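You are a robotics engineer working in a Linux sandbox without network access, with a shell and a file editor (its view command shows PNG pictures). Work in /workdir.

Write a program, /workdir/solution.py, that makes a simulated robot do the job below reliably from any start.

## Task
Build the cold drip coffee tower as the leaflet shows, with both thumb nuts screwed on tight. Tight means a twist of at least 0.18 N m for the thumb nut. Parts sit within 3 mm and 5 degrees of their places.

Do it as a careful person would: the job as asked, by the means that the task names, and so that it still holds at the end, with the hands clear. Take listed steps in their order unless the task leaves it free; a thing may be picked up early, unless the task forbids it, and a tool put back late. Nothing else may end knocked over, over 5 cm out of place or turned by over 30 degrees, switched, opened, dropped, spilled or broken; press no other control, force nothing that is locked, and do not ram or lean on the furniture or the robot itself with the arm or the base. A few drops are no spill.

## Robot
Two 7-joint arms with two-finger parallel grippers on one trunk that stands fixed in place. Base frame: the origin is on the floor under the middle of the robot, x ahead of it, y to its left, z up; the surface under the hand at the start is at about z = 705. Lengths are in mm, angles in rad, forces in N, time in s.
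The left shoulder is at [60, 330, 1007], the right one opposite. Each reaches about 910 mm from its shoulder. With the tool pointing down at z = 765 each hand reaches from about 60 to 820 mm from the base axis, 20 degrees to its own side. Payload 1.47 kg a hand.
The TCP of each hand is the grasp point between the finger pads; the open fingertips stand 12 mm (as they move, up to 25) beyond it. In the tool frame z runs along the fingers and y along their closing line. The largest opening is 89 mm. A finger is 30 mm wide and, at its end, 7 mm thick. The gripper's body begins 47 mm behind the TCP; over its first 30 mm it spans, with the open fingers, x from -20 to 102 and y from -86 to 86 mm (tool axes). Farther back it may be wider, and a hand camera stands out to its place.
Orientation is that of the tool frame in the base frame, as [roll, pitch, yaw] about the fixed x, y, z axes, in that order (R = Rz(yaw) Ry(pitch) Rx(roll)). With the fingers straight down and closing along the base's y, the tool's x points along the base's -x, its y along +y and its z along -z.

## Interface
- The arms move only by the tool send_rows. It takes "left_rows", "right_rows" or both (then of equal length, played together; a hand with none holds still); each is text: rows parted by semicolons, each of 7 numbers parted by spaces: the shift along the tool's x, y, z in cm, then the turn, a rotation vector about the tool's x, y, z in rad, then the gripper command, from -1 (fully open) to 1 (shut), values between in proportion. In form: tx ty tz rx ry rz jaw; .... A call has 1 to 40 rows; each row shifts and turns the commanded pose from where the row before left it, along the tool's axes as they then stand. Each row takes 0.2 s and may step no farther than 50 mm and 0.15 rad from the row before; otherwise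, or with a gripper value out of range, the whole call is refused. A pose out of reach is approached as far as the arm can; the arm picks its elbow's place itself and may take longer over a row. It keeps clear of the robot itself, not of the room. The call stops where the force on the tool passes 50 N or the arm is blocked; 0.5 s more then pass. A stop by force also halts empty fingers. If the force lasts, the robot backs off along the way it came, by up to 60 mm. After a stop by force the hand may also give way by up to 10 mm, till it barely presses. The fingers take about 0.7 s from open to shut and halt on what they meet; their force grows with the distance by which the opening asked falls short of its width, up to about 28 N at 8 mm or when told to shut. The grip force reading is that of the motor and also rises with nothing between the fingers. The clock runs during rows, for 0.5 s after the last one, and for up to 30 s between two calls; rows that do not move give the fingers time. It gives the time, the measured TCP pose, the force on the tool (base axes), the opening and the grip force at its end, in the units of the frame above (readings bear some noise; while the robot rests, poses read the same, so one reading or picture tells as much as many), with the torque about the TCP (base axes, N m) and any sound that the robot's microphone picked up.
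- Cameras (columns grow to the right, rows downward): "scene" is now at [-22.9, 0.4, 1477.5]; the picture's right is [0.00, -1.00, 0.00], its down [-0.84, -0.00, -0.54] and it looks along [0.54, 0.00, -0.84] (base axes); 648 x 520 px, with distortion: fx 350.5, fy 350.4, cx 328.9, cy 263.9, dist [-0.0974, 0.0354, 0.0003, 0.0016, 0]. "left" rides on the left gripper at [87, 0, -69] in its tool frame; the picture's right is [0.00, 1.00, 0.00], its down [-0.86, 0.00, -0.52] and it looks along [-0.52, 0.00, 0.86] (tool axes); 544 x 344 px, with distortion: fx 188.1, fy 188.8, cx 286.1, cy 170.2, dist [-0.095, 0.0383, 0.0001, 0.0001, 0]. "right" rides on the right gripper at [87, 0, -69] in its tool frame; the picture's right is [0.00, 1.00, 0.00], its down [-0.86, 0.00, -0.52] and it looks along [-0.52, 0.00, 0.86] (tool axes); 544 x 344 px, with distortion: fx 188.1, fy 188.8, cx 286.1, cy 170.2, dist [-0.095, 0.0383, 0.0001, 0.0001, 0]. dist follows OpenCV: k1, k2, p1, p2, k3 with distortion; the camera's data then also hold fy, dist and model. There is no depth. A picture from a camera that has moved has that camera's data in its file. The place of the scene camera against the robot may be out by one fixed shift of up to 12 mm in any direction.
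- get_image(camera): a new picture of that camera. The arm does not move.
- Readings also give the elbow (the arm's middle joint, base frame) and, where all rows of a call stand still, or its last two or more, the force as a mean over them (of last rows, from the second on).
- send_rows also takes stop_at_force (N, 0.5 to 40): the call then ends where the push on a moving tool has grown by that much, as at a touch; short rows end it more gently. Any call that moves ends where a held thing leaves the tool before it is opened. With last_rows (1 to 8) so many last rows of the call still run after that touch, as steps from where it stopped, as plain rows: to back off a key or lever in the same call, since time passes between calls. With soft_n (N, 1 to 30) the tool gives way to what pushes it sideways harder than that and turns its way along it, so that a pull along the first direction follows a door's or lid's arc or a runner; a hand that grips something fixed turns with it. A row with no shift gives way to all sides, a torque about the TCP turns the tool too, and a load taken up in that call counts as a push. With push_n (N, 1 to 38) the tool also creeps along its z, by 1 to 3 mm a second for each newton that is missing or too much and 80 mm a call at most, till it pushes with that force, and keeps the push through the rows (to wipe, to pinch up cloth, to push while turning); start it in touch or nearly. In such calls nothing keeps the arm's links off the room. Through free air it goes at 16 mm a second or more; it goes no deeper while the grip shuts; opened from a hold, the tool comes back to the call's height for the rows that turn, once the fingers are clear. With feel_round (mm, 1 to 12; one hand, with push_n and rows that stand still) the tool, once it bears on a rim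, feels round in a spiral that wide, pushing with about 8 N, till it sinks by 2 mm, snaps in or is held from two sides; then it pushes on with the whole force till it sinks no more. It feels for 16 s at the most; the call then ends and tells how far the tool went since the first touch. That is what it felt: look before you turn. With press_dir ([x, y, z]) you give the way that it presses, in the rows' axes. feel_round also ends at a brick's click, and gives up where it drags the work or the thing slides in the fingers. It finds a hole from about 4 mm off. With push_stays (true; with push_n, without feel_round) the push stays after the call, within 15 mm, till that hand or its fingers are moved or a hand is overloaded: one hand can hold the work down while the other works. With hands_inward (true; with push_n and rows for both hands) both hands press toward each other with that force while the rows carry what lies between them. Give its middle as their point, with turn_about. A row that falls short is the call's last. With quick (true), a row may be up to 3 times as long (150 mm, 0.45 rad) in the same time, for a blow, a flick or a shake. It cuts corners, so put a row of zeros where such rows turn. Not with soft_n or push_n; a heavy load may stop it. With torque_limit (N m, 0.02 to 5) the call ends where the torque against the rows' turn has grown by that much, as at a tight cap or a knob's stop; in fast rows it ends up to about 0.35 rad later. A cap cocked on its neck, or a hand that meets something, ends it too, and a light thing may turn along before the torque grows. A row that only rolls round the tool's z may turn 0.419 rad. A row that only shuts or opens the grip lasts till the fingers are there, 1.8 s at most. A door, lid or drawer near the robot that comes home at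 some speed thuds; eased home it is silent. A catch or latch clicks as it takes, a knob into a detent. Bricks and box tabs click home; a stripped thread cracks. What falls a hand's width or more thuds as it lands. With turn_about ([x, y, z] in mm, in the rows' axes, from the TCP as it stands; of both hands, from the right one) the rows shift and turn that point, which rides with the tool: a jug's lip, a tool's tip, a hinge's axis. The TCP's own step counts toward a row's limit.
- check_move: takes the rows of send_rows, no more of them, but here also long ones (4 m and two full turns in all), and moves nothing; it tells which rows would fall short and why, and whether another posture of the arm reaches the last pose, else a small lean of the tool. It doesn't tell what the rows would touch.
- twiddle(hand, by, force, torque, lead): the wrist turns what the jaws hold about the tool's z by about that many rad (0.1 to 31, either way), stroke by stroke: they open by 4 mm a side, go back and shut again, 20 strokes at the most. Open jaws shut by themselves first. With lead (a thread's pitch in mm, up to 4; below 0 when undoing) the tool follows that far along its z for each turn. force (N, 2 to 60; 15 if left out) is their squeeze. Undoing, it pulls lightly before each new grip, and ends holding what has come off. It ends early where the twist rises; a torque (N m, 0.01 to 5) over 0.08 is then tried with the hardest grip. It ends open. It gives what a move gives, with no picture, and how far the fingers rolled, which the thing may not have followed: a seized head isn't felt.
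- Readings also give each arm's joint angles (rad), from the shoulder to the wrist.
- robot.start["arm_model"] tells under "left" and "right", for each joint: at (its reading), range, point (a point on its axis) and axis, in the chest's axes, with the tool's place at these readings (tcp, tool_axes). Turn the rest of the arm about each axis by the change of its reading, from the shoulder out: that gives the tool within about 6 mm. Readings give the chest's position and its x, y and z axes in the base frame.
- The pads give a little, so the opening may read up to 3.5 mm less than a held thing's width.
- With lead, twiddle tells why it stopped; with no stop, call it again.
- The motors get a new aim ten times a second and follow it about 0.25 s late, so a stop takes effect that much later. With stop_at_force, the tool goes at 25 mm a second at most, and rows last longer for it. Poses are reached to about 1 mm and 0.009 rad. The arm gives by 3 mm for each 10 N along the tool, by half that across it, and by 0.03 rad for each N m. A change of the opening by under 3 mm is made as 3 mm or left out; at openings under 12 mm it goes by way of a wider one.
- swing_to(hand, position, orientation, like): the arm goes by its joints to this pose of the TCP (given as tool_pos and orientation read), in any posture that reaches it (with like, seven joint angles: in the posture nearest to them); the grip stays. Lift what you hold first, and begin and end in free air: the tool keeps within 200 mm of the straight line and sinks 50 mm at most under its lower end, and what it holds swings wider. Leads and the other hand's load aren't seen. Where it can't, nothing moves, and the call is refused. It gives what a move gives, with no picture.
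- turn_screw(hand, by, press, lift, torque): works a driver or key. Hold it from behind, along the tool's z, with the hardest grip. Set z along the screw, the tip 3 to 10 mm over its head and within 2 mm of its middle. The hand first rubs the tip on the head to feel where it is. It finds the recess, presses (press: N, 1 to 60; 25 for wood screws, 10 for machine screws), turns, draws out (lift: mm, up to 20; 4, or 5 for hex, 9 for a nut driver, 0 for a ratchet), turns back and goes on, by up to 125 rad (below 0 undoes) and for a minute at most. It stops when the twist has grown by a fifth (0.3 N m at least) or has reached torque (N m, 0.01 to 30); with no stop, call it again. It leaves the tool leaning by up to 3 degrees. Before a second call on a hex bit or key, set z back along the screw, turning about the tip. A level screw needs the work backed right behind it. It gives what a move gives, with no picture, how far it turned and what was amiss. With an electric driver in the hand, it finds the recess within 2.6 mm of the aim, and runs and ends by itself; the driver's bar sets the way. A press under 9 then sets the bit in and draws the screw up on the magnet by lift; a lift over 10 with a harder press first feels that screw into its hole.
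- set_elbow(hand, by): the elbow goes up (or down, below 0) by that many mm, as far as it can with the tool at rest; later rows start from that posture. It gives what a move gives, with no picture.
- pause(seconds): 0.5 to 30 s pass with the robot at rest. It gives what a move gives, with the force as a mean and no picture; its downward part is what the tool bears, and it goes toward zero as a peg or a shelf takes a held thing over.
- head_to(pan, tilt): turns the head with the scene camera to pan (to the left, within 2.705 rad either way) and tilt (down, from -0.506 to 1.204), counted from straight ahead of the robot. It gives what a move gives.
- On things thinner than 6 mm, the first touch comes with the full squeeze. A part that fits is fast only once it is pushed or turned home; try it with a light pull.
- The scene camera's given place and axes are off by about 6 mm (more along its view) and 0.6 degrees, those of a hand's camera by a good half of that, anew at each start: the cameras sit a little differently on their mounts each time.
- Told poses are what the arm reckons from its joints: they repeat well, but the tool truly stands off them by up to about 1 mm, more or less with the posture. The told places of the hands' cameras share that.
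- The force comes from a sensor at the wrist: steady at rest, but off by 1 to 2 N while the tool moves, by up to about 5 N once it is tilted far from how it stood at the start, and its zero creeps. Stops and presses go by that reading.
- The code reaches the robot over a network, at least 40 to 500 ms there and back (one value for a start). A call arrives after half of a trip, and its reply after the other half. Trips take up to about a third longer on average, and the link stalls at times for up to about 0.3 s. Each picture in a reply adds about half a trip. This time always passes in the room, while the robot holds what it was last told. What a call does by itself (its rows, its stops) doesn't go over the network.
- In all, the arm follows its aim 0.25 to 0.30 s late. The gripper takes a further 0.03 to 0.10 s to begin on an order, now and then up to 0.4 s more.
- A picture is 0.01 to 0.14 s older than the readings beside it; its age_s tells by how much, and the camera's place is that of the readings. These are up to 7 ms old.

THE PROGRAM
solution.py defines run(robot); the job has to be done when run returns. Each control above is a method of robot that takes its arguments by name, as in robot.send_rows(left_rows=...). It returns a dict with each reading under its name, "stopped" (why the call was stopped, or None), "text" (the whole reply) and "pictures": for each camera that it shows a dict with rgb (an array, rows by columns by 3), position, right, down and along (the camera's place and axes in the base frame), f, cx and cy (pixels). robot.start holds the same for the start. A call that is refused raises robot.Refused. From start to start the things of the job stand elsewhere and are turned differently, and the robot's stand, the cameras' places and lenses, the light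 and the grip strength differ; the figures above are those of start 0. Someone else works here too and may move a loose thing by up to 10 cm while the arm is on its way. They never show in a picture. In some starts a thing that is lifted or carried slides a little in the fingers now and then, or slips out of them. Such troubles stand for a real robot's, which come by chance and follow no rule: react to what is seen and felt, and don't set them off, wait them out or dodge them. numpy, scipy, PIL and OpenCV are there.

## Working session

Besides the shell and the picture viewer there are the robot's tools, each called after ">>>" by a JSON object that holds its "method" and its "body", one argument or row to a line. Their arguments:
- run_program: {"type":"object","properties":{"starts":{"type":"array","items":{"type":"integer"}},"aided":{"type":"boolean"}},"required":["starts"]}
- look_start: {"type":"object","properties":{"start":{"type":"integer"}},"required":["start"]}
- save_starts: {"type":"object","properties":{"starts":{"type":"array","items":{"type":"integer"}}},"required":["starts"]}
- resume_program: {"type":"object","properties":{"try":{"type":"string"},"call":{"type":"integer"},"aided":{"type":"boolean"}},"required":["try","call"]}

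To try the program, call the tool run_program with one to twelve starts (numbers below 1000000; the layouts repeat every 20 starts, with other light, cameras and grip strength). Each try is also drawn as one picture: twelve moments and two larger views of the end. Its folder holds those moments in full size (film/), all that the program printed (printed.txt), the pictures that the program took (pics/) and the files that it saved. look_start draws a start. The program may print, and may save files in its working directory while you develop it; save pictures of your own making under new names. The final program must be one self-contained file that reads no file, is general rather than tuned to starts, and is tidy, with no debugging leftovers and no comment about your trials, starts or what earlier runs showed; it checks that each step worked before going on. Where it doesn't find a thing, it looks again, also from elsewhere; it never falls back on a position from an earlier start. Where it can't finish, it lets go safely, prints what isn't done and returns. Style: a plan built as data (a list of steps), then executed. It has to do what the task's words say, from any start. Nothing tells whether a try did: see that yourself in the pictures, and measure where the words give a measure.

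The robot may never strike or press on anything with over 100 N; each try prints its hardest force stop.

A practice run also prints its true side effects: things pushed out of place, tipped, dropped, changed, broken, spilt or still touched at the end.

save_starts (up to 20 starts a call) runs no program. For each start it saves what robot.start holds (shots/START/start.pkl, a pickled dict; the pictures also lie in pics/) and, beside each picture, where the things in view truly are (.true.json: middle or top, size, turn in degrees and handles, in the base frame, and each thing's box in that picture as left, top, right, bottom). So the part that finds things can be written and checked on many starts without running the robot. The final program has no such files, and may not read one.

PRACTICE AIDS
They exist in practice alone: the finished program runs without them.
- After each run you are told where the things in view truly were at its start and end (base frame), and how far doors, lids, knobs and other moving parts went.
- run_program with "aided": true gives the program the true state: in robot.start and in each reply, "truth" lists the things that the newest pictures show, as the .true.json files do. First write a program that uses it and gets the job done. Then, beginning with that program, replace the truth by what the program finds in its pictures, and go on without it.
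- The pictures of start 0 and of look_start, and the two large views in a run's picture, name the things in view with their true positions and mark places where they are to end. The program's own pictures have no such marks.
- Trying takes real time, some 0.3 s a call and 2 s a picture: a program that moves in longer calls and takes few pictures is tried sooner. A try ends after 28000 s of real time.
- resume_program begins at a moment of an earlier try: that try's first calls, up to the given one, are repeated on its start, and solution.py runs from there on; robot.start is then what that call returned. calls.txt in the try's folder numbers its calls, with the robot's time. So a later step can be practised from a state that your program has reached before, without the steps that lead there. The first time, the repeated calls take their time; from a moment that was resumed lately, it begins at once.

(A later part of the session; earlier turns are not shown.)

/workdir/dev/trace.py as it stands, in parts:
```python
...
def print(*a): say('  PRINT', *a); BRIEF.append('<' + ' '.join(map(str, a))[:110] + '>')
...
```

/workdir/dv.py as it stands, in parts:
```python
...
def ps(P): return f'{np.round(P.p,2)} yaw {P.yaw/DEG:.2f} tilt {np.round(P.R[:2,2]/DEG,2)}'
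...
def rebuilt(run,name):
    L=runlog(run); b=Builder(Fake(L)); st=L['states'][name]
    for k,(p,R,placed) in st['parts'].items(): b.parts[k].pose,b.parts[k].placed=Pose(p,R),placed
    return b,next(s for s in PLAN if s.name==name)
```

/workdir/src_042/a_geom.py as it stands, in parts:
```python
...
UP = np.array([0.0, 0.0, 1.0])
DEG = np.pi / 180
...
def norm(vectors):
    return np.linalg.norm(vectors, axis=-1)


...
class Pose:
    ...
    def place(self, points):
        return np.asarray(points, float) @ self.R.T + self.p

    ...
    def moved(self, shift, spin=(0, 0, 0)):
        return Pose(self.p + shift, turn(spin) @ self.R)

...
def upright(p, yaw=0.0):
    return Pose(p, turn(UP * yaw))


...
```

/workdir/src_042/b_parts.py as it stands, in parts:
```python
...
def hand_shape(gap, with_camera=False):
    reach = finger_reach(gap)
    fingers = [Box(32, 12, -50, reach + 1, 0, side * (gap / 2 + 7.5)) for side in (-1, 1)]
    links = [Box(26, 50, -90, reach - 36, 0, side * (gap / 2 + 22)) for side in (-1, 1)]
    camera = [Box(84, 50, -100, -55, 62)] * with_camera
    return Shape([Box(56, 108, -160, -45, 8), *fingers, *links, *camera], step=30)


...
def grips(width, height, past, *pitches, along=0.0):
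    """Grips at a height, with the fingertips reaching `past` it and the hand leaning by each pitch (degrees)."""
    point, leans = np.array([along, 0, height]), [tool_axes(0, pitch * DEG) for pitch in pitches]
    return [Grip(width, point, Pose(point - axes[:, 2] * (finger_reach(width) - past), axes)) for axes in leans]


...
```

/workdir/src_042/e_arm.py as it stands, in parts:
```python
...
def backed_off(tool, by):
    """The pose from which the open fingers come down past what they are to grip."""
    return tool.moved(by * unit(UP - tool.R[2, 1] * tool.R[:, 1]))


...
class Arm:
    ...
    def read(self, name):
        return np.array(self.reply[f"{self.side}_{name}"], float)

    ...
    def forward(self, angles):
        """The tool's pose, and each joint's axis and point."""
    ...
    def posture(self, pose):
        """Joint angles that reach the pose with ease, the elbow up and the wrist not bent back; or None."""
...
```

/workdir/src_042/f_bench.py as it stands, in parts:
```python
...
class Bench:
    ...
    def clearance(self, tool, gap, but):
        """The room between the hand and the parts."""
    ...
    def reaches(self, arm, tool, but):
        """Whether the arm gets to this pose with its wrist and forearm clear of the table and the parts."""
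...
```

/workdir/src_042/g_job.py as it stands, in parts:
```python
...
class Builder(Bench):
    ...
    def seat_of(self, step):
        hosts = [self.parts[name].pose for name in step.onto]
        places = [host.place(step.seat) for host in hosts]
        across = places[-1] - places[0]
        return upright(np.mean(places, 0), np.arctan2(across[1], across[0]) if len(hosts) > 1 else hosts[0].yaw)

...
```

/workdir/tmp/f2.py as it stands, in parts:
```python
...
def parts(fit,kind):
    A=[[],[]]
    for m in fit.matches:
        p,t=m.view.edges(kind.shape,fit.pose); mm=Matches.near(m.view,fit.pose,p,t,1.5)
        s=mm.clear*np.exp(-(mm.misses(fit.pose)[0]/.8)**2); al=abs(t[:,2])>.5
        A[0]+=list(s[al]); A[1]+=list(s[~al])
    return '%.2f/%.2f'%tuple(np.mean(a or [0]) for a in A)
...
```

```bash
cd /workdir && cat src/g_job.py
```

```text
# ---------------------------------------------------------------- the job

@dataclass
class Step:
    name: str
    kind: Kind
    onto: tuple             # the part that takes it, or the two that it spans
    seat: tuple             # where its underside ends, in their frame
    depth: float            # how far it goes in or on
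    ending: str = "seat"    # "seat", "drop" (the fingers cannot follow it all the way) or "screw"
    push: float = 3.0       # the force that it is lowered with
    slant: float = 0.0      # how far its gripped end dips, so that its holes find their pins one after the other


PLAN = [
    Step("drip jug", JUG, ("tower base",), (0, 0, 19), 5),
    Step("jug funnel", FUNNEL, ("drip jug",), (0, 0, 73), 7),
    Step("first long post", LONG_POST, ("tower base",), (-70, 0, 10), 14, push=7),
    Step("second long post", LONG_POST, ("tower base",), (70, 0, 10), 14, push=7),
    Step("cup shelf", CUP_SHELF, ("first long post", "second long post"), (0, 0, 139), 26),
    Step("grounds cup", CUP, ("cup shelf",), (0, 0, -18), 30),
    Step("sieve disc", SIEVE, ("grounds cup",), (0, 0, 4), 60, "drop"),
    Step("cup lid", CUP_LID, ("grounds cup",), (0, 0, 57), 7),
    Step("first short post", SHORT_POST, ("first long post",), (0, 0, 151), 14, push=7),
    Step("second short post", SHORT_POST, ("second long post",), (0, 0, 151), 14, push=7),
    Step("flask shelf", FLASK_SHELF, ("first short post", "second short post"), (0, 0, 85), 22, slant=2 * DEG),
    Step("first thumb nut", NUT, ("first short post",), (0, 0, 97), 10, "screw"),
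    Step("second thumb nut", NUT, ("second short post",), (0, 0, 97), 10, "screw"),
    Step("water flask", FLASK, ("flask shelf",), (0, 0, -9), 21),
    Step("valve needle", NEEDLE, ("water flask",), (0, 0, 4), 100),
    Step("flask lid", FLASK_LID, ("water flask",), (0, 0, 97), 36),
]

THREAD, LEAD = 8.0, 1.25        # how far a nut runs down, in all and in one turn
ATTEMPTS, MISFITS = 10, 5       # how often a step is begun, and how often its part may refuse to go in
# Where to try in turn, about the place that the pictures give.
ASIDE = sorted(((x, y) for x in range(-4, 5) for y in range(-4, 5) if np.hypot(x, y) < (2.5 if (x + y) % 2 else 4.1)),
               key=lambda way: np.hypot(*way))
# Free places on the table, from the base's foot.
SPOTS = [(-120, 0), (-130, 50), (-130, -50), (130, 0), (130, -50), (-170, 0)]


class Builder(Bench):
    def __init__(self, robot):
        super().__init__(robot, [Part(step.name, step.kind) for step in PLAN])

    def seat_of(self, step):
        hosts = [self.parts[name].pose for name in step.onto]
        places = [host.place(step.seat) for host in hosts]
        across = places[-1] - places[0]
        return upright(np.mean(places, 0), np.arctan2(across[1], across[0]) if len(hosts) > 1 else hosts[0].yaw)

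    # ---- choosing a hand and a grip

    def stance(self, arm, part, grip, pose, rise):
        """Of the turns of this pose that leave the part the same, the one that suits the arm best; and its cost."""
        best, way = (np.inf, None), pose.p - arm.shoulder
        floor = min(pose.place(part.kind.shape.points)[:, 2].min(), self.base.pose.p[2] + 4)
        # The hand is meant to come close to the parts of the tower that stand on this pose's axis.
        near = [part] + [other for other in self.known() if other.placed and norm((other.pose.p - pose.p)[:2]) < 10]
        for spin in np.arange(0, 2 * np.pi - 0.01, part.kind.period or 15 * DEG):
            turned = pose @ upright((0, 0, 0), spin)
            tool = turned @ grip.tool
            heading = np.arctan2(tool.R[0, 1], -tool.R[1, 1])
            cost = 3 * abs(wrap(heading - 0.6 * np.arctan2(way[1], way[0]))) + 20 * abs(tool.R[2, 1])
            if cost >= best[0] or tool.place(hand_shape(round(grip.width), True).points)[:, 2].min() < floor:
                continue
            room = min(self.clearance(backed_off(tool, up), grip.width + 14, near) for up in (0, 25, 50, 80, 150, 220))
            cost += max(0.0, 16 - room) if room > 0 else np.inf
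            if cost < best[0] and all(self.reaches(arm, tool.moved(UP * up), near) for up in (0, rise)):
                best = cost, turned
        return best

    def choose(self, part, grips, start, goal, rise):
        """The arm, the grip, and the part's pose as it is taken, that get it best from the start to the goal."""
        options = []
        for (rank, grip), arm in product(enumerate(grips), self.arms):
            cost = 3 * rank + norm(start.p - arm.shoulder) / 50
            cost += 12 * part.failed.count(grip) + 4 * part.failed.count(arm)
            if all(cost < option[0] for option in options):
                to_take, taken = self.stance(arm, part, grip, start, 80)
                to_put, put = self.stance(arm, part, grip, goal, rise) if taken else (np.inf, None)
                options += [(cost + to_take + to_put, arm, grip, taken)] * bool(put)
        return min(options, key=lambda option: option[0])[1:] if options else None

    def choose_for(self, step, start):
        return self.choose(self.parts[step.name], step.kind.grips, start, self.seat_of(step), step.depth + 45)

    # ---- picking up

    def pick(self, part, arm, grip, taken):
        """Comes down on the part in three stages, with a look after each, and lifts it."""
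        part.pose = taken
        over = part.top - taken.place(grip.point)[2] + 28
        self.use(arm)
        arm.grip = grip
        for up in (over + 70, over, 0):
            goal = backed_off(part.pose @ grip.tool, up)
            if up > over:
                self.travel(arm, goal)
                arm.open_to(grip.width + 16)
            elif arm.move(goal, 5, stop_at_force=6):
                if arm.pose.p[2] > goal.p[2] + 4:
                    part.failed += [arm, grip]
                    part.lose()
                    raise Setback(f"the hand met something on its way to the {part.name}")
                arm.shift(UP * 2)
            view = self.look(arm)
            if up and not self.stays(part, view):
                part.lose()
                raise Setback(f"the {part.name} was not where it had been")
            self.track(part, view)
            if part.kind is NUT and self.shows_bore(part, view):
                part.pose = part.pose @ Pose(UP * NUT.shape.height, turn([np.pi, 0, 0]))
                raise Setback(f"the {part.name} lies the other way round")
        arm.open_to(0)
        if abs(arm.gap - grip.width) > 3.5:
            part.failed += [arm, grip]
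            part.lose()
            raise Setback(f"the fingers did not close on the {part.name}")
        arm.holds, arm.held = part, self.squared(part.kind, grip, arm.pose.inverse() @ part.pose)
        view = self.look(arm).within(arm.pose)
        arm.held = refine(part.kind.shape, [view], arm.held, STILL, spans=(2, 1.5, 1.5)).pose
        arm.origin, arm.first_held = arm.pose @ arm.held, arm.held
        arm.outline = as_seen(part.kind.shape, view, arm.held)
        arm.go(arm.pose.moved(UP * 25), 8)

    @staticmethod
    def squared(kind, grip, held):
        """The pose in the tool frame after the closing pads have set the part square and midway between them."""
        pads = held.R[:, 1] if kind.period else unit(np.array([0, -1, 0]) + held.R[1, 2] * held.R[:, 2])
        squared = held.moved(0, np.cross(pads, [0, -1, 0]))
        squared.p += held.place(grip.point) * [1, 0, 1] - squared.place(grip.point)
        return squared

    def see_held(self, arm, view):
        """Measures how the part sits in the fingers, where it may have slid or swung since the last look."""
        part, view = arm.holds, view.within(arm.pose)
        down, pads = -arm.pose.R[2], arm.held.place(arm.grip.point)
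        slack = [.7, .3, 1.7 if len(part.kind.sinks) > 1 else .2, .003, .02, .005]
        slid = [arm.held.about(pads, [0, swing, 0]).moved(down * sink)
                for sink, swing in product(part.kind.sinks, (0, -.06, .06))]
        fits = [refine(arm.outline, [view], pose, slack, spans=(3, 2, 1.5, 1.5), axes=arm.held.R) for pose in slid]
        still = refine(arm.outline, [view], arm.held, STILL, spans=(2, 1.5, 1.5))
        for fit in fits:
            fit.score *= min(1.0, fit.count / max(still.count, 1))      # edges that it would hide count against it
            fit.score /= 1.07 + 3.5 * norm(turn_of(fit.pose.R @ arm.held.R.T))
        arm.held = max([Fit(arm.held, still.score), *fits], key=lambda fit: fit.score).pose
        part.pose = arm.pose @ arm.held

    def set_down(self, arm, pose):
        part = arm.holds
        self.travel(arm, pose.moved(UP * 75) @ arm.held.inverse())
        self.see_held(arm, self.look(arm))
        arm.go(pose.moved(UP * 70) @ arm.held.inverse())
        self.lower(arm, pose, -8, 1.5)
        self.release(arm)
        part.pose = pose.moved((part.middle - pose.place(part.kind.shape.middle)) * [1, 1, 0])      # it settles

    def spots_for(self, part):
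        """The poses in which the part could be set down, clear of all others."""
        kind, places = part.kind, [self.base.pose.p + [ahead, aside, 0] for ahead, aside in SPOTS]
        if kind.stands and part.stood:
            places.insert(0, part.stood.p)
        spots = [upright(place, yaw * DEG) @ kind.shape.resting(tip)
                 for tip in sorted({0, kind.tips[-1]}) if tip or kind.stands
                 for place in places for yaw in ((90, -90, 180, 0) if tip else (90,))]
        return [spot for spot in spots if all(
            other.kind.shape.distance(other.pose.local(spot.place(kind.shape.points))).min() > 25
            for other in self.known([part]))]

    def relay(self, part, step):
        """Sets a part down so that it can be taken to its place from there, or else so that it can be set down so."""
        grips, spots = [*part.kind.grips, *part.kind.shifts], self.spots_for(part)
        good = [spot for spot in spots if self.choose_for(step, spot)]
        fair = (spot for spot in spots if any(self.choose(part, grips, spot, goal, 75) for goal in good[:2]))
        for spot in chain(good, fair):
            choice = self.choose(part, grips, part.pose, spot, 75)
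            if choice:
                arm, grip, _ = choice
                put = self.stance(arm, part, grip, spot, 75)[1]
                self.pick(part, *choice)
                return self.set_down(arm, put)
        raise Trouble(f"the {step.name} is out of reach")

    def fetch(self, step):
        part = self.parts[step.name]
        if not part.pose:
            self.find_again(part)
        for _ in range(3):
            choice = self.choose_for(step, part.pose)
            if choice:
                return self.pick(part, *choice)
            self.relay(part, step)
        raise Setback(f"the {step.name} lies badly")

    # ---- putting in place

    def see_hosts(self, step, view):
        for name in step.onto:
            host, slack = self.parts[name], [2, 2, .3, .003, .003, .02]
            host.views = host.views[-2:] + [view]
            host.pose = refine(host.kind.shape, host.views, host.pose, slack, spans=(3, 2, 1.5, 1.5)).pose

    def aim(self, arm, step, yaw, up):
        """The tool's pose that holds the part `up` above its seat."""
        seat = self.seat_of(step)
        yaw = yaw + (wrap(seat.yaw - yaw, step.kind.period) if step.kind.period else 0)
        return upright(seat.p + UP * up, yaw) @ Pose(R=turn([0, step.slant, 0])) @ arm.held.inverse()

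    def line_up(self, arm, target):
        """Shifts the held part's underside to the target, as nearly as the arm's steps allow."""
        for _ in range(3):
            miss = target - (arm.pose @ arm.held).p
            if abs(miss[:2]).max() < 0.6 and abs(miss[2]) < 1.5:
                break
            if arm.shift(np.round(miss), 2, stop_at_force=3):
                break

    def bring(self, arm, step):
        """Carries the part to just above its place, and sets the aim right by three looks."""
        put = self.stance(arm, arm.holds, arm.grip, self.seat_of(step), step.depth + 45)[1]
        if not put:
            raise Setback(f"the place of the {step.name} is out of reach")
        back = put.R[:, 0] * (0 if step.kind.period or awkward(arm.grip.tool) else -70)     # for a sight of the host
        self.travel(arm, self.aim(arm, step, put.yaw, step.depth + 45).moved(back))
        view = self.look(arm)
        if not self.base_stays(arm, view):
            self.travel(arm, self.aim(arm, step, put.yaw, step.depth + 45).moved(back))
            view = self.look(arm)
        for up in (step.depth + 20, step.depth + 8 + 70 * step.slant, None):
            self.see_held(arm, view)
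            self.see_hosts(step, view)
            if up:
                goal = self.aim(arm, step, put.yaw, up)
                arm.go(goal.at_height(max(arm.pose.p[2], goal.p[2])))
                if arm.move(arm.pose.at_height(goal.p[2]), 5, stop_at_force=6):
                    arm.shift(UP * 3)
                view = self.look(arm)

    def height_over(self, arm, seat):
        return (arm.pose @ arm.held).p[2] - seat.p[2]

    def lower(self, arm, seat, to, step, force=3):
        return arm.shift(UP * (to - self.height_over(arm, seat)), step, stop_at_force=force)

    def unswing(self, arm, step):
        """A shelf swings in the fingers when its far end is held up. Turns it back about that end."""
        self.see_held(arm, self.look(arm))
        pose = arm.holds.pose
        swung = -np.arcsin(pose.R[2, 0]) - step.slant
        if swung > 0.7 * DEG:
            level = pose.about(pose.place([-70, 0, 0]), pose.R[:, 1] * -swung)
            arm.move(level @ arm.held.inverse(), 2, stop_at_force=6)

    def insert(self, arm, step):
        """Lowers the part by feel. Where it bears on a rim, it is lifted a little and tried a little aside."""
        seat, end, home = self.seat_of(step), -5.0, min(step.depth / 2, 4.0) + 50 * step.slant
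        if step.ending == "drop":       # only the thin ends of the fingers fit into the host
            tips = arm.pose.place(UP * finger_reach(arm.gap))[2] + 7
            end = self.height_over(arm, seat) - (tips - self.parts[step.onto[0]].top)
            home = end + 4.5
        middle, height, tries = seat.p, step.depth, 0
        while tries < len(ASIDE):
            self.line_up(arm, np.r_[middle[:2] + ASIDE[tries], seat.p[2] + height + 3])
            touched = self.lower(arm, seat, end, 1.0, step.push) or self.height_over(arm, seat) > end + 1
            if not touched and step.ending != "drop":
                arm.held = arm.first_held
                raise Setback(f"the {step.name} met nothing where its place should be")
            if len(step.onto) > 1:
                self.unswing(arm, step)
            reached, tries = self.height_over(arm, seat), tries + 1
            if reached < home or step.ending == "screw":
                return
            if reached < height - 3.5:
                middle, height, tries = (arm.pose @ arm.held).p, reached, 1
            if tries >= 9 and reached < np.clip(step.depth / 6, 6.5, step.depth - 3):
                return      # it is home, but has slid in the fingers
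            height = max(height, reached)
            arm.shift(UP * (height + 3 - reached), 3)
            self.see_held(arm, self.look(arm))
        arm.holds.misfits += 1
        raise (Setback if arm.holds.misfits < MISFITS else Trouble)(f"the {step.name} does not go into its place")

    def level(self, arm, step):
        pose = arm.pose @ arm.held
        seated = upright((*pose.p[:2], self.seat_of(step).p[2]), pose.yaw)
        arm.move(seated @ arm.held.inverse(), 0.3, stop_at_force=step.push)

    def release(self, arm, spare=10):
        part, arm.holds = arm.holds, None
        part.pose, part.views = arm.pose @ arm.held, []
        arm.open_to(arm.grip.width + spare)
        arm.go(arm.pose.moved(UP * 45), 10)

    def screw(self, arm, step):
        """Runs the nut down stroke by stroke, squares the post that it has dragged round, and tightens it.
        Tells whether it got tight."""
        middle, floor, left = (arm.pose @ arm.held).p[:2], self.seat_of(step).p[2], THREAD

        def regrip(heading):
            arm.open_to(arm.grip.width + 8)
            arm.roll(arm.pose.yaw - heading, 0.4)
            arm.held = arm.grip.tool.inverse()
            arm.move(upright((*middle, floor + max(left, 0)), heading) @ arm.grip.tool)
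            arm.open_to(0)

        for _ in range(26):
            heading = arm.pose.yaw
            hard = arm.roll(heading + 1.3, 0.25, torque_limit=0.08)
            if hard and left < 3:
                break
            if hard:        # cocked on the thread
                arm.roll(-1.0, 0.2)
            left -= (heading - arm.pose.yaw) / (2 * np.pi) * LEAD
            regrip(1.3)
        else:
            return False
        left = 0
        regrip(-0.7)
        arm.roll(-1.4, 0.1)                         # the post follows to the other end of its play
        arm.roll(0.04, 0.03)                        # and back to the middle,
        arm.send([np.zeros(6)] * 5, push_n=5)       # where a push holds it
        arm.roll(2.0, 0.1, push_n=5, torque_limit=0.1)
        for limit in (0.25, 0.25, 0.22, 0.2, 0.185):       # a weak grip slips before the highest
            regrip(0.5)
            if arm.roll(1.0, 0.08, torque_limit=limit):
                return True
        return False

    def confirm(self, arm, step):
        """Looks whether the part sits in its place; if in doubt, from three sides more."""
        part, seat, slack = self.parts[step.name], self.seat_of(step), [2, 2, .5, .005, .005, .05]
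        part.pose, part.placed = upright((*part.pose.p[:2], seat.p[2]), part.pose.yaw), True

        def astray(fit):
            off = fit.pose.p - seat.p
            return fit.score > FOUND and (norm(off[:2]) > 4.5 or off[2] > 3.5 or fit.pose.tilt > 6 * DEG)

        arm.open_to(WIDEST)
        part.views = [self.look(arm)]
        for last in (False, True):
            seated = best = judged(part.kind, part.views, part.pose, slack)
            if step.ending == "drop":       # little shows of a part that lies deep in its host
                shows = refine(part.kind.shape, part.views, seated.pose, STILL).score > 0.15
            else:
                shows = seated.score > 0.18
                best = polished(part.kind, part.views, seated, [4, 4, 4, .1, .1, .1])
            if last and not shows:
                fallen = self.search(part, part.views, part.middle, 150, 4, fallen=True)
                best = max([best, *fallen], key=lambda fit: fit.score)
            amiss = astray(best) and (astray(seated) or best.score > 1.25 * seated.score)
            if shows and not amiss:
                part.pose = seated.pose
                return
            if not last:
                part.views += self.look_round(arm, part.middle)
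        if amiss:
            part.pose, part.placed = best.pose, False
            raise (Trouble if step.ending == "screw" else Setback)(f"the {step.name} does not sit in its place")
        print(f"the {step.name} went home by feel, but the pictures do not show it clearly")

    def perform(self, step, attempt):
        arm = self.active
        anew = arm.holds and (attempt % 2 == 0 or arm.grip in step.kind.shifts)
        if anew or arm.cramped:         # another grip may do better
            self.parts[step.name].failed += [arm, arm.grip]
        if anew:
            self.set_down(arm, arm.origin)
        if not arm.holds:
            self.fetch(step)
        arm = self.active
        self.bring(arm, step)
        self.insert(arm, step)
        if step.slant:
            self.level(arm, step)
        loose = step.ending == "screw" and not self.screw(arm, step)
        self.release(arm, 4 if step.ending == "drop" else 10)
        if loose:
            raise Trouble(f"the {step.name} could not be made tight")
        self.confirm(arm, step)

    def withdraw(self):
        """Puts back what is still held and takes the hand out of the way."""
        if self.active and self.active.holds:
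            self.set_down(self.active, self.active.origin)
        self.use(None)

    def persist(self, title, action):
        """Runs action(attempt) until it meets no setback."""
        for attempt in range(ATTEMPTS):
            try:
                return action(attempt)
            except (Setback, self.robot.Refused) as setback:
                print(f"{title}: {setback}")
        raise Trouble(f"{title}: no success in {ATTEMPTS} attempts")


def run(robot):
    builder = Builder(robot)
    try:
        builder.persist("survey", lambda attempt: builder.survey())
        for step in PLAN:
            builder.persist(step.name, partial(builder.perform, step))
        print("The tower is built.")
    except Trouble as trouble:
        print(f"Stopped: {trouble}. Not in place:", ", ".join(p.name for p in builder.parts.values() if not p.placed))
    try:
        builder.persist("withdrawing", lambda attempt: builder.withdraw())
    except Trouble as trouble:
        print(f"Stopped: {trouble}. The hands may not be clear.")
```

```bash
cd /workdir && cat src/b_parts.py && cat tmp/p1.py && cat ed.py && cat sec.sh br.sh && ls runs | tail -30
```

```text
# ---------------------------------------------------------------- the hand and the parts

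def finger_reach(gap):
    """How far the fingertips stand beyond the TCP."""
    return 25 - 13 * (max(gap - 22, 0) / 67) ** 2


@cache
def hand_shape(gap, with_camera=False):
    reach = finger_reach(gap)
    fingers = [Box(32, 12, -50, reach + 1, 0, side * (gap / 2 + 7.5)) for side in (-1, 1)]
    links = [Box(26, 50, -90, reach - 36, 0, side * (gap / 2 + 22)) for side in (-1, 1)]
    camera = [Box(84, 50, -100, -55, 62)] * with_camera
    return Shape([Box(56, 108, -160, -45, 8), *fingers, *links, *camera], step=30)


@dataclass(eq=False)
class Grip:
    width: float
    point: np.ndarray       # where the pads take the part,
    tool: Pose              # and the tool's pose, both in the part's frame


def grips(width, height, past, *pitches, along=0.0):
    """Grips at a height, with the fingertips reaching `past` it and the hand leaning by each pitch (degrees)."""
    point, leans = np.array([along, 0, height]), [tool_axes(0, pitch * DEG) for pitch in pitches]
    return [Grip(width, point, Pose(point - axes[:, 2] * (finger_reach(width) - past), axes)) for axes in leans]


@dataclass(eq=False)
class Kind:
    """What is known of a sort of part. Its origin is the middle of its underside."""
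    shape: Shape
    tone: tuple             # mean and spread of red/green, blue/green and lightness, against the base's grey
    spread: tuple
    grips: list             # the best first; those from the side serve for a part that has toppled
    period: float = 0.0     # the turn that leaves it the same; 0 if it is round
    lean: float = 0.002     # how far it may lean where it is laid out
    tips: tuple = (0, 90)   # the tilts at which it can come to rest (degrees); it is laid down at the last
    stands: bool = True     # whether it can be stood on the bare table
    shifts: tuple = ()      # grips that serve only to lay it somewhere else
    sinks: tuple = (0, 3, 6, 9)     # the slides down the pads that the hand's camera can tell apart


def shelf(outer, inner, hole):
    return Shape([Box(176, 32, 0, 12), disc(outer, 0, 12)],
                 [disc(inner, 0, 12), Box(hole, hole, 0, 12, -70), Box(hole, hole, 0, 12, 70)])


def stopper(flange, plug, mouth, hole):
    return Shape([Round((hole, 0), (plug, 0), (plug, 7), (flange, 7), (flange, 20), (mouth, 20), (hole, 7))])


BASE = Kind(Shape([Box(200, 124, 0, 24)],
                  [disc(42.5, 19, 24), Box(15.5, 15.5, 9, 24, -70), Box(15.5, 15.5, 9, 24, 70)]),
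            (0, 0, 0), (.08, .08, .35), [], np.pi)
LONG_POST = Kind(Shape([Box(24, 24, 14, 139), Box(14.2, 14.2, 0, 164.5)]),
                 (.33, -.28, -.42), (.1, .08, .35),
                 grips(24, 122, 14, 0, 15, 25) + grips(24, 120, 4, 70, 90, -65)
                 + grips(24, 90, 4, 70, -65) + grips(24, 45, 8, 90, -90),
                 np.pi / 2, .01, stands=False, sinks=range(0, 31, 3))
SHORT_POST = Kind(Shape([Box(24, 24, 0, 85), disc(4, 85, 107)]),
                  (.28, -.27, -.52), (.1, .08, .35),
                  grips(24, 66, 14, 0, 15, 25) + grips(24, 62, 4, 70, 90, -65) + grips(24, 30, 8, 90, -90), np.pi / 2,
                  sinks=range(0, 31, 3))
CUP_SHELF = Kind(shelf(39, 27.5, 15.5), (.27, -.19, -.1), (.09, .06, .35),
                 grips(32, 12, 10, 0, along=56), np.pi, .15, (0,))
FLASK_SHELF = Kind(shelf(36, 24.5, 10), (.08, -.17, .65), (.06, .08, .3),
                   grips(32, 12, 10, 0, along=53), np.pi, .15, (0,))
NUT = Kind(Shape([Round((0, 0), (13, 0), (13, 15.8), (11, 18), (0, 18))], step=2),
           (.21, -.74, .05), (.12, .2, .6), grips(26, 18, 12, 0),
           shifts=grips(26, 17.8, 5.5, 66) + grips(26, 9, 9, 90, -90) + grips(26, 0.2, 5.5, -114))
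JUG = Kind(Shape([Round((0, 0), (41, 0), (41, 45), (26, 63), (26, 80), (23.7, 80), (23.7, 60), (0, 60))]),
           (-.07, -.01, .5), (.06, .04, .4), grips(52, 80.5, 12, 30, 40, 20) + grips(52, 81, 10, 70, 90, 55))
FLASK = Kind(Shape([Round((0, 0), (23.5, 0), (23.5, 20), (41, 35), (41, 70), (26, 88), (26, 104), (23.7, 104),
                          (23.7, 84), (0, 84))]),
             (-.07, -.01, .5), (.06, .04, .4), grips(52, 105, 12, 30, 40, 20) + grips(52, 105, 10, 70, 90, 55),
             tips=(0, 62, 90), shifts=grips(47, 8, 10, 110, -110, 130))
CUP = Kind(Shape([Round((0, 0), (26.5, 0), (26.5, 30), (31, 30), (31, 35), (26.5, 35), (26.5, 64), (23.7, 64),
                        (23.7, 4), (0, 4))]),
           (-.01, -.05, -.4), (.1, .07, .45), grips(53, 55, 12, 30, 40, 20) + grips(53, 55, 10, 70, 90, 55),
           tips=(0, 82, 98), shifts=grips(53, 8, 10, 90, -90, 120) + grips(62, 32, 10, 90, -90))
FUNNEL = Kind(stopper(27, 22.5, 17.5, 4.5),
              (-.01, -.01, -.55), (.06, .05, .3), grips(54, 18.5, 9, 30, 40, 20), tips=(0,))
CUP_LID = Kind(stopper(27.4, 22.5, 18, 4),
               (.02, -.05, .72), (.05, .05, .3), grips(55, 18.5, 9, 30, 40, 20), tips=(0,))
FLASK_LID = Kind(stopper(26.9, 22.5, 11.8, 11.8),
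                 (.66, -.22, -.05), (.14, .08, .4), grips(54, 18.5, 9, 30, 40, 20), tips=(0,))
SIEVE = Kind(Shape([Round((0, 0), (21.6, 0), (21.6, 4.5), (2.8, 4.5), (2.8, 36), (7, 36), (7, 50), (0, 50))], step=2),
             (0, -.02, .05), (.07, .05, .5), grips(14, 50, 9, 0, 8),
             tips=(0, 108), shifts=grips(14, 29.5, 2.2, 72) + grips(14, 43, 4, 108, -108), sinks=())
NEEDLE = Kind(Shape([Round((0, 0), (3, 4), (3, 114), (7, 114), (7, 132), (0, 132))], step=2),
              (.12, -.5, 0), (.14, .3, .5), grips(14, 126, 10, 30, 40, 20) + grips(14, 126, 4, 90, -90),
              lean=.02, tips=(0, 116, 88), stands=False, sinks=(0,),
              shifts=grips(6, 85, 2, 88, -88) + grips(6, 45, 2, 88, -88))
exec(open('/workdir/dv.py').read())
class Fk:
    def __init__(s,n): s.start=pickle.load(open(f'shots/{n}/start.pkl','rb'))
def layout(n):
    b=Builder(Fk(n))
    for k,p in pickle.load(open(f'tmp/lay{n}.pkl','rb')).items(): b.parts[k].pose=b.parts[k].stood=Pose(*p)
    return b
def put(b,step):
    p=b.parts[step.name]; p.pose=b.seat_of(step); p.placed=True
if __name__=='__main__':
  for n in map(int,sys.argv[1:]):
    b=layout(n); out=[]; t0=time.time()
    for step in PLAN:
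        p=b.parts[step.name]; c=b.choose_for(step,p.pose)
        if c:
            arm,g,tk=c; cost,pt=b.stance(arm,p,g,b.seat_of(step),step.depth+45)
            room=min(b.clearance((tk@g.tool).moved(UP*u),g.width+14,[p]) for u in (0,25,50,80))
            out.append(f'{arm.side[0]}{p.kind.grips.index(g)}:{tk.yaw/DEG:.0f}>{pt.yaw/DEG:.0f}'+(f'[{room:.0f}]' if room<10 else ''))
        else: out.append(step.name+' NONE')
        put(b,step)
    print(n,f'{time.time()-t0:.0f}s',' '.join(out))
def sub(path, old, new, count=1):
    path='/workdir/'+path
    t=open(path).read(); assert old in t, (path, old); open(path,'w').write(t.replace(old,new) if count==0 else t.replace(old,new,count))
def between(path, a, b, new):
    path='/workdir/'+path
    t=open(path).read(); i=t.index(a); j=t.index(b,i) if b else len(t); open(path,'w').write(t[:i]+new+t[j:])
A,B,C,D,E_,F,G=['src/'+n for n in ('a_geom.py','b_parts.py','c_vision.py','d_search.py','e_arm.py','f_bench.py','g_job.py')]
#!/bin/bash
# sec.sh run "step" [all]
f=$(ls -d runs/$1*|head -1)/trace.txt
awk -v s="== $2" 'index($0,"== ")==1{p=index($0,s)==1} p' $f | if [ -n "$3" ]; then cat; else grep -v -E "^   [0-9]+ (send|look|swin)" ; fi | cut -c1-${W:-175}
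#!/bin/bash
# br.sh run first last : compact lines between two call numbers
awk -v a=$2 -v b=$3 '/^   [0-9]+ /{n=$1} n>=a && n<=b' $(ls -d runs/$1*|head -1)/trace.txt | grep -v -E "^   [0-9]+ look" | sed -e 's/ T\[[^]]*\]//' -e "s/{'stop_at_force': \([0-9.]*\)}/s\1/" -e 's/stopped in row/STOP/' -e 's/\[0. 0. 0.\] \[0. 0. 0.\] //' -e 's/  */ /g' | cut -c1-${W:-140}
036_start148
037_start143
038_start143
039_start143
040_start103
040_start118
041_start200
041_start201
041_start202
041_start203
041_start204
041_start205
041_start206
041_start207
041_start208
041_start209
041_start210
041_start211
042_start212
042_start213
042_start214
042_start215
042_start216
042_start217
042_start218
042_start219
042_start221
042_start226
042_start227
042_start229
```

```bash
cd /workdir && ./sec.sh 042_start216 "cup shelf" all | head -70; echo; ./sec.sh 034_start136 "cup shelf" all | head -30
```

```text
== cup shelf at call 165
  pick cup shelf left grip 0 [ 256.8 -245.1  712.5] y-81.3 t[-14.    0.1] tilt 14
   166 send r [448.4  -7.5 914.7] F[ 0.4  0.2 -0.3] T[-50.  70.   0.] gap 88.4 j6 1.0 el 1284   
   167 send r [ 380.4 -477.9 1089.9] F[0.  0.2 0.2] T[-30.  20.   0.] gap 88.4 j6 1.3 el 1283   
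   168 swin r [ 380.2 -478.9 1089.9] F[ 0.3 -0.2 -0.3] T[20. 50.  0.] gap 88.4 j6 1.3 el 1284   
   169 send l [ 238.3 -289.4  848.1] F[ 0.2 -0.2  0.4] T[30. 40. 10.] gap 88.9 j6 1.2 el 1181   
      SHORT row 16 (row 16: the arm would meet the other arm; short by 16.0 mm and 0.035 rad)
  PRINT cup shelf: the left arm stopped on its way: it fell short
  pick cup shelf left grip 0 [ 256.8 -245.1  712.5] y-81.3 t[-14.    0.1] tilt 14
   170 send l [ 237.5 -290.2  869.6] F[-0.4 -0.2  0. ] T[ 30. -50.  10.] gap 88.9 j6 1.2 el 1187   
   171 send l [ 236.9 -293.5  863.4] F[-0.3  0.   0.3] T[  0. -30.   0.] gap 88.9 j6 1.2 el 1183   
      SHORT row 1 (row 1: the arm would meet the other arm; short by 23.0 mm and 0.017 rad)
  PRINT cup shelf: the left arm stopped on its way: it fell short
  pick cup shelf left grip 0 [ 256.8 -245.1  712.5] y-81.3 t[-14.    0.1] tilt 14
   172 send l [ 236.9 -293.4  863.4] F[0.1 0.  0.5] T[ 0. 30.  0.] gap 88.9 j6 1.2 el 1183   
      SHORT row 1 (row 1: the arm would meet the other arm; short by 24.0 mm and 0.017 rad)
  PRINT cup shelf: the left arm stopped on its way: it fell short
  pick cup shelf left grip 0 [ 256.8 -245.1  712.5] y-81.3 t[-14.    0.1] tilt 14
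   173 send l [ 236.9 -293.4  863.4] F[ 0.2 -0.1  0.6] T[20. 50. 10.] gap 88.9 j6 1.2 el 1183   
      SHORT row 1 (row 1: the arm would meet the other arm; short by 24.0 mm and 0.017 rad)
  PRINT cup shelf: the left arm stopped on its way: it fell short
  pick cup shelf left grip 0 [ 256.8 -245.1  712.5] y-81.3 t[-14.    0.1] tilt 14
   174 send l [ 236.9 -293.4  863.4] F[0.  0.1 0.5] T[-10.  20.   0.] gap 88.9 j6 1.2 el 1183   
      SHORT row 1 (row 1: the arm would meet the other arm; short by 24.0 mm and 0.017 rad)
  PRINT cup shelf: the left arm stopped on its way: it fell short
  pick cup shelf left grip 0 [ 256.8 -245.1  712.5] y-81.3 t[-14.    0.1] tilt 14
   175 send l [ 236.9 -293.4  863.4] F[0.1 0.1 0.4] T[-10.  20.   0.] gap 88.9 j6 1.2 el 1183   
      SHORT row 1 (row 1: the arm would meet the other arm; short by 24.0 mm and 0.017 rad)
  PRINT cup shelf: the left arm stopped on its way: it fell short
  pick cup shelf left grip 0 [ 256.8 -245.1  712.5] y-81.3 t[-14.    0.1] tilt 14
   176 send l [ 236.8 -293.4  863.4] F[0.1 0.1 0.5] T[-10.  40.   0.] gap 88.9 j6 1.2 el 1183   
      SHORT row 1 (row 1: the arm would meet the other arm; short by 24.0 mm and 0.017 rad)
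  PRINT cup shelf: the left arm stopped on its way: it fell short
  pick cup shelf left grip 0 [ 256.8 -245.1  712.5] y-81.3 t[-14.    0.1] tilt 14
   177 send l [ 236.9 -293.4  863.4] F[0.1 0.1 0.5] T[-10.  40.   0.] gap 88.9 j6 1.2 el 1183   
      SHORT row 1 (row 1: the arm would meet the other arm; short by 24.0 mm and 0.017 rad)
  PRINT cup shelf: the left arm stopped on its way: it fell short
  pick cup shelf left grip 0 [ 256.8 -245.1  712.5] y-81.3 t[-14.    0.1] tilt 14
   178 send l [ 236.9 -293.4  863.4] F[0.2 0.  0.4] T[ 0. 40.  0.] gap 88.9 j6 1.2 el 1183   
      SHORT row 1 (row 1: the arm would meet the other arm; short by 24.0 mm and 0.017 rad)
  PRINT cup shelf: the left arm stopped on its way: it fell short
  pick cup shelf left grip 0 [ 256.8 -245.1  712.5] y-81.3 t[-14.    0.1] tilt 14
   179 send l [ 236.9 -293.4  863.4] F[0.2 0.  0.6] T[10. 50. 10.] gap 88.9 j6 1.2 el 1183   
      SHORT row 1 (row 1: the arm would meet the other arm; short by 24.0 mm and 0.017 rad)
  PRINT cup shelf: the left arm stopped on its way: it fell short
  PRINT Stopped: cup shelf: no success in 10 attempts. Not in place: cup shelf, grounds cup, sieve disc, cup lid, first short post, second short post, flask shelf, first thumb
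   180 send l [ 237.1 -293.2  899.7] F[ 0.  -0.1  0.5] T[10. 20. 10.] gap 88.9 j6 1.3 el 1193   
   181 swin l [ 379.9  321.8 1089.7] F[ 0.  -0.1  0.2] T[0. 0. 0.] gap 88.9 j6 1.3 el 1267   
   182 swin l [ 380.3  321.4 1089.8] F[ 0.1 -0.2  0.4] T[30. 30.  0.] gap 88.9 j6 1.3 el 1268   

== cup shelf at call 161
  pick cup shelf left grip 0 [ 259.3 -244.9  711.5] y-81.6 t[-14.4   0. ] tilt 15
   162 send r [447.8  -4.7 914.8] F[-0.2  0.4  0.1] T[-60. -30.  10.] gap 88.9 j6 1.0 el 1284   
   163 send r [ 379.4 -476.  1089.3] F[-0.2  0.2  0. ] T[-40. -20.  10.] gap 88.9 j6 1.3 el 1283   
   164 swin r [ 380.1 -475.8 1090.5] F[-0.1  0.1 -0.1] T[-10. -10.   0.] gap 88.9 j6 1.3 el 1283   
   165 send l [ 239.1 -288.8  847.5] F[0.4 0.1 0.1] T[10. 60.  0.] gap 88.9 j6 1.2 el 1181   
   166 send l [ 238.8 -288.8  847.6] F[0.4 0.1 0.2] T[20. 50.  0.] gap 47.6 j6 1.2 el 1181   
   167 look
  stays True [0.5] 0.52
  track cup shelf moved [-1.   0.1 -1.5] [ 258.3 -244.8  710. ] y-81.8 t[-13.9  -0.1] true [-0.8  0.8  1.1] 13
   168 send l [ 250.9 -301.4  773.7] F[0.6 0.3 0.3] T[-10.  90.   0.] gap 47.6 j6 1.1 el 1141 {'stop_at_force': 6}  
   169 look
  stays True [0.47] 0.46
  track cup shelf moved [-0.1  0.2 -0.2] [ 258.2 -244.6  709.8] y-81.7 t[-13.8   0.1] true [-0.8  0.6  1.3] 13
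   170 send l [ 258.8 -300.2  736.2] F[0.6 0.1 0.4] T[ 10. 100.   0.] gap 47.6 j6 1.0 el 1123 {'stop_at_force': 6}  
   171 look
  track cup shelf moved [-0.   0.2 -0.2] [ 258.2 -244.4  709.7] y-81.8 t[-13.5   0.1] true [-0.7  0.4  1.5] 13
   172 send l [ 258.9 -300.3  736.4] F[0.4 0.2 0.4] T[-10. 100.  10.] gap 32.0 j6 1.0 el 1123   
   173 look
   174 send l [ 259.6 -300.3  761.9] F[ 0.4  0.2 -0.1] T[-30.  70. -10.] gap 32.0 j6 1.1 el 1133   
   175 send l [ 259.3 -300.3  914.9] F[ 0.4  0.1 -0.1] T[-20.  70.   0.] gap 32.0 j6 1.3 el 1185   
   176 send l [ 456.1 -133.   949.7] F[ 0.8  0.2 -0.1] T[-50. 110.  10.] gap 32.0 j6 1.3 el 1219   
   177 look
  held d [0. 0. 0.] [0. 0. 0.] is [453.7 -76.2 923.5] y-87.4 t[0.  0.1] 0.59 0.6  true [0.3 0.2 1.5] 1
  seat d [-0.3 -0.  -0.2] [453.  -76.2 853.6] y92.3 t[0. 0.] ['[ 456.1 -146.3  714.5] y3.5 t[-0.1 -0.1]', '[450.1  -6.3 714.8] y91.9 t[0.  0.1]']
   178 send l [ 455.1 -132.7  949.5] F[ 0.6  0.1 -0.1] T[-40.  80.  10.] gap 32.0 j6 1.3 el 1219   
   179 send l [ 455.4 -132.6  926.1] F[0.7 0.3 0.1] T[-70. 100.   0.] gap 32.0 j6 1.3 el 1216   
   180 look
  held d [0. 0. 0.] [0. 0. 0.] is [452.9 -76.  900. ] y-87.4 t[0.1 0.1] 0.6 0.61  true [0.1 0.  2. ] 1
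  seat d [ 0.  -0.  -0.1] [453.  -76.3 853.5] y92.3 t[0. 0.] ['[ 456.2 -146.3  714.2] y3.5 t[-0.1 -0.1]', '[450.1  -6.4 714.8] y91.9 t[0.  0.1]']
```

```bash
cd /workdir && cat dv.py; ls tmp/lay*.pkl; cat build.py; grep -h -c "other arm" runs/04[12]*/trace.txt | paste -sd' '; grep -H "other arm\|fell short\|falls short" runs/04[12]*/trace.txt | cut -c1-220 | head -30
```

```text
import glob,pickle,json,sys,time
import lib
from lib import stack,ortho,dirs
for f in sorted(glob.glob('/workdir/src/[a-z]_*.py')): exec(compile(open(f).read(),f,'exec'))
np.set_printoptions(precision=2,suppress=True,linewidth=200)
def draw(view,items,scale=2,crop=None,others=()):
    """items: (shape,pose)"""
    im=cv2.resize(np.clip(view.image,0,255).astype(np.uint8)[:,:,::-1],None,fx=scale,fy=scale,interpolation=cv2.INTER_CUBIC)
    allp=[]
    for shape,pose in items:
        p,t=view.edges(shape,pose)
        if not len(p): continue
        uv=(view.project(pose.place(p))+0.5)*scale-0.5; allp.append(uv)
        for q in uv: cv2.circle(im,tuple(np.round(q).astype(int)),1 if scale>3 else 0,(255,0,255),-1)
    if crop is not None and allp:
        uv=np.vstack(allp); a=np.maximum(uv.min(0)-crop*scale,0).astype(int); b=(uv.max(0)+crop*scale).astype(int); im=im[a[1]:b[1],a[0]:b[0]]
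    return im
def ps(P): return f'{np.round(P.p,2)} yaw {P.yaw/DEG:.2f} tilt {np.round(P.R[:2,2]/DEG,2)}'
MOUNT0={'right':Pose([-3.43,2.68,-4.1],turn(np.array([-.16,-.1,.4])*DEG)),'left':Pose([-1.38,2.2,-.39],turn(np.array([-.57,.16,-.1])*DEG))}
def calpic(p,mount):
    c=View(p,mount).camera; q=dict(p); q.update(position=c.p,right=c.R[:,0],down=c.R[:,1],along=c.R[:,2]); return q
SH={'tower base':BASE,'long post':LONG_POST,'short post':SHORT_POST,'drip jug':JUG,'jug funnel':FUNNEL,'cup shelf':CUP_SHELF,'grounds cup':CUP,'sieve disc':SIEVE,'cup lid':CUP_LID,'flask shelf':FLASK_SHELF,'water flask':FLASK,'valve needle':NEEDLE,'flask lid':FLASK_LID,'thumb nut':NUT}
KIND=dict(SH); SH={k:v.shape for k,v in KIND.items()}
def truepose(t): return upright(np.array(t['centre'])-[0,0,t['size'][2]/2],t['yaw']*DEG)
def toolpose(r,h): return Pose(r[h+'_tool_pos'],Rotation.from_euler('xyz',r[h+'_orientation']).as_matrix())
def runlog(run): return pickle.load(open(glob.glob(f'/workdir/runs/{run}*')[0]+'/log.pkl','rb'))
NAMES={s.name:s.kind for s in PLAN}; NAMES['tower base']=BASE
def logview(L,n):
    d=next(v for v in L['views'] if v['n']==n); v=View(d['pic'],Pose(*d['mount']),d['grey']); v.tool=Pose(*d['tool']); v.d=d
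    v.parts={k:Pose(*p) for k,p in d['parts'].items()}
    v.masks=[(hand_shape(round(d['gap'])),v.tool)]+[(NAMES[k].shape,p) for k,p in v.parts.items()]
    return v
class Fake:
    def __init__(s,L): s.start=L['model']
def rebuilt(run,name):
    L=runlog(run); b=Builder(Fake(L)); st=L['states'][name]
    for k,(p,R,placed) in st['parts'].items(): b.parts[k].pose,b.parts[k].placed=Pose(p,R),placed
    return b,next(s for s in PLAN if s.name==name)
tmp/lay0.pkl
tmp/lay1.pkl
tmp/lay10.pkl
tmp/lay11.pkl
tmp/lay12.pkl
tmp/lay13.pkl
tmp/lay14.pkl
tmp/lay15.pkl
tmp/lay16.pkl
tmp/lay17.pkl
tmp/lay18.pkl
tmp/lay19.pkl
tmp/lay2.pkl
tmp/lay3.pkl
tmp/lay4.pkl
tmp/lay5.pkl
tmp/lay6.pkl
tmp/lay7.pkl
tmp/lay8.pkl
tmp/lay9.pkl
import glob,sys,pickle,numpy as np
parts=sorted(glob.glob('/workdir/src/[a-z]_*.py'))
text=''.join(open(f).read() for f in parts)
def pl(x):
    if isinstance(x,dict): return {k:pl(v) for k,v in x.items()}
    if isinstance(x,(list,tuple)): return [pl(v) for v in x]
    return x.tolist() if hasattr(x,'tolist') else x
for extra in sys.argv[1:]:
    if ':' in extra:      # run:first step[:last step]
        run,name,*last=extra.split(':'); d=glob.glob(f'/workdir/runs/{run}*')[0]; L=pickle.load(open(d+'/states.pkl','rb'))
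        text+=f'\nRESUME = {(name,pl(L["states"][name]),pl(L["model"]))!r}\nLAST = {(last or [None])[0]!r}\n'; print('resume',d.split('/')[-1],'call',L['states'][name]['n'])
    else: text+='\n\n'+open('/workdir/dev/'+extra+'.py').read()
compile(text,'solution.py','exec')
open('/workdir/solution.py','w').write(text); print(len(text.splitlines()),'lines')
0 0 0 0 0 0 0 0 0 0 0 0 0 0 0 0 10 0 0 0 0 0 0 0
runs/041_start205/trace.txt:  PRINT cup lid: the left arm stopped on its way: it fell short
runs/042_start215/trace.txt:  PRINT second long post: the right arm stopped on its way: it fell short
runs/042_start215/trace.txt:  PRINT second long post: the right arm stopped on its way: it fell short
runs/042_start216/trace.txt:      SHORT row 16 (row 16: the arm would meet the other arm; short by 16.0 mm and 0.035 rad)
runs/042_start216/trace.txt:  PRINT cup shelf: the left arm stopped on its way: it fell short
runs/042_start216/trace.txt:      SHORT row 1 (row 1: the arm would meet the other arm; short by 23.0 mm and 0.017 rad)
runs/042_start216/trace.txt:  PRINT cup shelf: the left arm stopped on its way: it fell short
runs/042_start216/trace.txt:      SHORT row 1 (row 1: the arm would meet the other arm; short by 24.0 mm and 0.017 rad)
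runs/042_start216/trace.txt:  PRINT cup shelf: the left arm stopped on its way: it fell short
runs/042_start216/trace.txt:      SHORT row 1 (row 1: the arm would meet the other arm; short by 24.0 mm and 0.017 rad)
runs/042_start216/trace.txt:  PRINT cup shelf: the left arm stopped on its way: it fell short
runs/042_start216/trace.txt:      SHORT row 1 (row 1: the arm would meet the other arm; short by 24.0 mm and 0.017 rad)
runs/042_start216/trace.txt:  PRINT cup shelf: the left arm stopped on its way: it fell short
runs/042_start216/trace.txt:      SHORT row 1 (row 1: the arm would meet the other arm; short by 24.0 mm and 0.017 rad)
runs/042_start216/trace.txt:  PRINT cup shelf: the left arm stopped on its way: it fell short
runs/042_start216/trace.txt:      SHORT row 1 (row 1: the arm would meet the other arm; short by 24.0 mm and 0.017 rad)
runs/042_start216/trace.txt:  PRINT cup shelf: the left arm stopped on its way: it fell short
runs/042_start216/trace.txt:      SHORT row 1 (row 1: the arm would meet the other arm; short by 24.0 mm and 0.017 rad)
runs/042_start216/trace.txt:  PRINT cup shelf: the left arm stopped on its way: it fell short
runs/042_start216/trace.txt:      SHORT row 1 (row 1: the arm would meet the other arm; short by 24.0 mm and 0.017 rad)
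runs/042_start216/trace.txt:  PRINT cup shelf: the left arm stopped on its way: it fell short
runs/042_start216/trace.txt:      SHORT row 1 (row 1: the arm would meet the other arm; short by 24.0 mm and 0.017 rad)
runs/042_start216/trace.txt:  PRINT cup shelf: the left arm stopped on its way: it fell short
runs/042_start218/trace.txt:  PRINT jug funnel: the left arm stopped on its way: it fell short
```

```bash
cd /workdir && cat > tmp/q1.py <<'EOF'
exec(open('/workdir/tmp/p1.py').read().split("if __name__")[0])
b,step=rebuilt('042_start216','cup shelf')
p=b.parts['cup shelf']; print(ps(p.pose))
for k,q in b.parts.items():
    if q.pose: print(k,np.round(q.middle),q.placed)
g=p.kind.grips[0]
for arm in b.arms:
  print(arm.side,arm.shoulder)
  for nm,pose,rise in (('take',p.pose,80),('put',b.seat_of(step),71)):
    for spin in (0,np.pi):
        turned=pose@upright((0,0,0),spin); tool=turned@g.tool
        floor=min(pose.place(p.kind.shape.points)[:,2].min(),b.base.pose.p[2]+4)
        low=tool.place(hand_shape(32,True).points)[:,2].min()-floor
        room=min(b.clearance(backed_off(tool,up),46,[p]) for up in (0,25,50,80,150,220))
        out=[]
        for up in (0,rise):
            t=tool.moved(UP*up); a=arm.posture(t)
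            if a is None: out.append(('noposture',np.round(t.p-240*t.R[:,2]-arm.shoulder))); continue
            el,w,_,fl=arm.forward(a)[2][3:]
            out.append((b.reaches(arm,t,[p]),np.round(w),round(norm(w-arm.shoulder))))
        print(' ',nm,round(spin,1),'tool',np.round(tool.p),'yaw',round(tool.yaw/DEG),'low',round(low,1),'room',round(room),out)
EOF
OMP_NUM_THREADS=1 python3 tmp/q1.py
```

```text
[ 256.81 -245.12  712.49] yaw 98.73 tilt [-14.02   0.12]
tower base [452. -79. 718.] True
drip jug [451. -76. 763.] True
jug funnel [450. -77. 806.] True
first long post [ 455. -147.  799.] True
second long post [449. -10. 797.] True
cup shelf [ 255. -245.  718.] False
grounds cup [539. 198. 741.] False
sieve disc [443. 249. 735.] False
cup lid [353. 200. 720.] False
first short post [ 533. -488.  763.] False
second short post [ 526. -418.  762.] False
flask shelf [ 438. -353.  723.] False
first thumb nut [ 369. -501.  719.] False
second thumb nut [ 447. -492.  717.] False
water flask [537. 300. 760.] False
valve needle [445. 150. 776.] False
flask lid [354. 295. 719.] False
left [  60.   329.9 1007. ]
  take 0 tool [ 242. -190.  736.] yaw 99 low 0.5 room 96 [(True, array([ 199., -115.,  980.]), 467), (True, array([ 189., -114., 1057.]), 465)]
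  take 3.1 tool [ 259. -300.  741.] yaw -81 low 5.1 room 97 [(True, array([ 193., -224.,  978.]), 570), (True, array([ 191., -224., 1058.]), 572)]
  put 0 tool [449. -22. 881.] yaw 93 low 145.8 room 13 [(True, array([ 390.,   26., 1128.]), 465), (True, array([ 391.,   27., 1199.]), 488)]
  put 3.1 tool [ 454. -134.  881.] yaw -87 low 145.8 room 12 [(True, array([ 407.,  -75., 1128.]), 547), (True, array([ 406.,  -75., 1199.]), 566)]
right [  60.  -330.1 1007. ]
  take 0 tool [ 242. -190.  736.] yaw 99 low 0.5 room 96 [('noposture', array([123., 141., -38.])), ('noposture', array([123., 141.,  42.]))]
  take 3.1 tool [ 259. -300.  741.] yaw -81 low 5.1 room 97 [('noposture', array([140.,  30., -34.])), ('noposture', array([140.,  30.,  46.]))]
  put 0 tool [449. -22. 881.] yaw 93 low 145.8 room 13 [(True, array([ 390.,  -70., 1128.]), 437), (True, array([ 390.,  -70., 1199.]), 462)]
  put 3.1 tool [ 454. -134.  881.] yaw -87 low 145.8 room 12 [(True, array([ 386., -168., 1128.]), 384), (True, array([ 386., -169., 1199.]), 412)]
```

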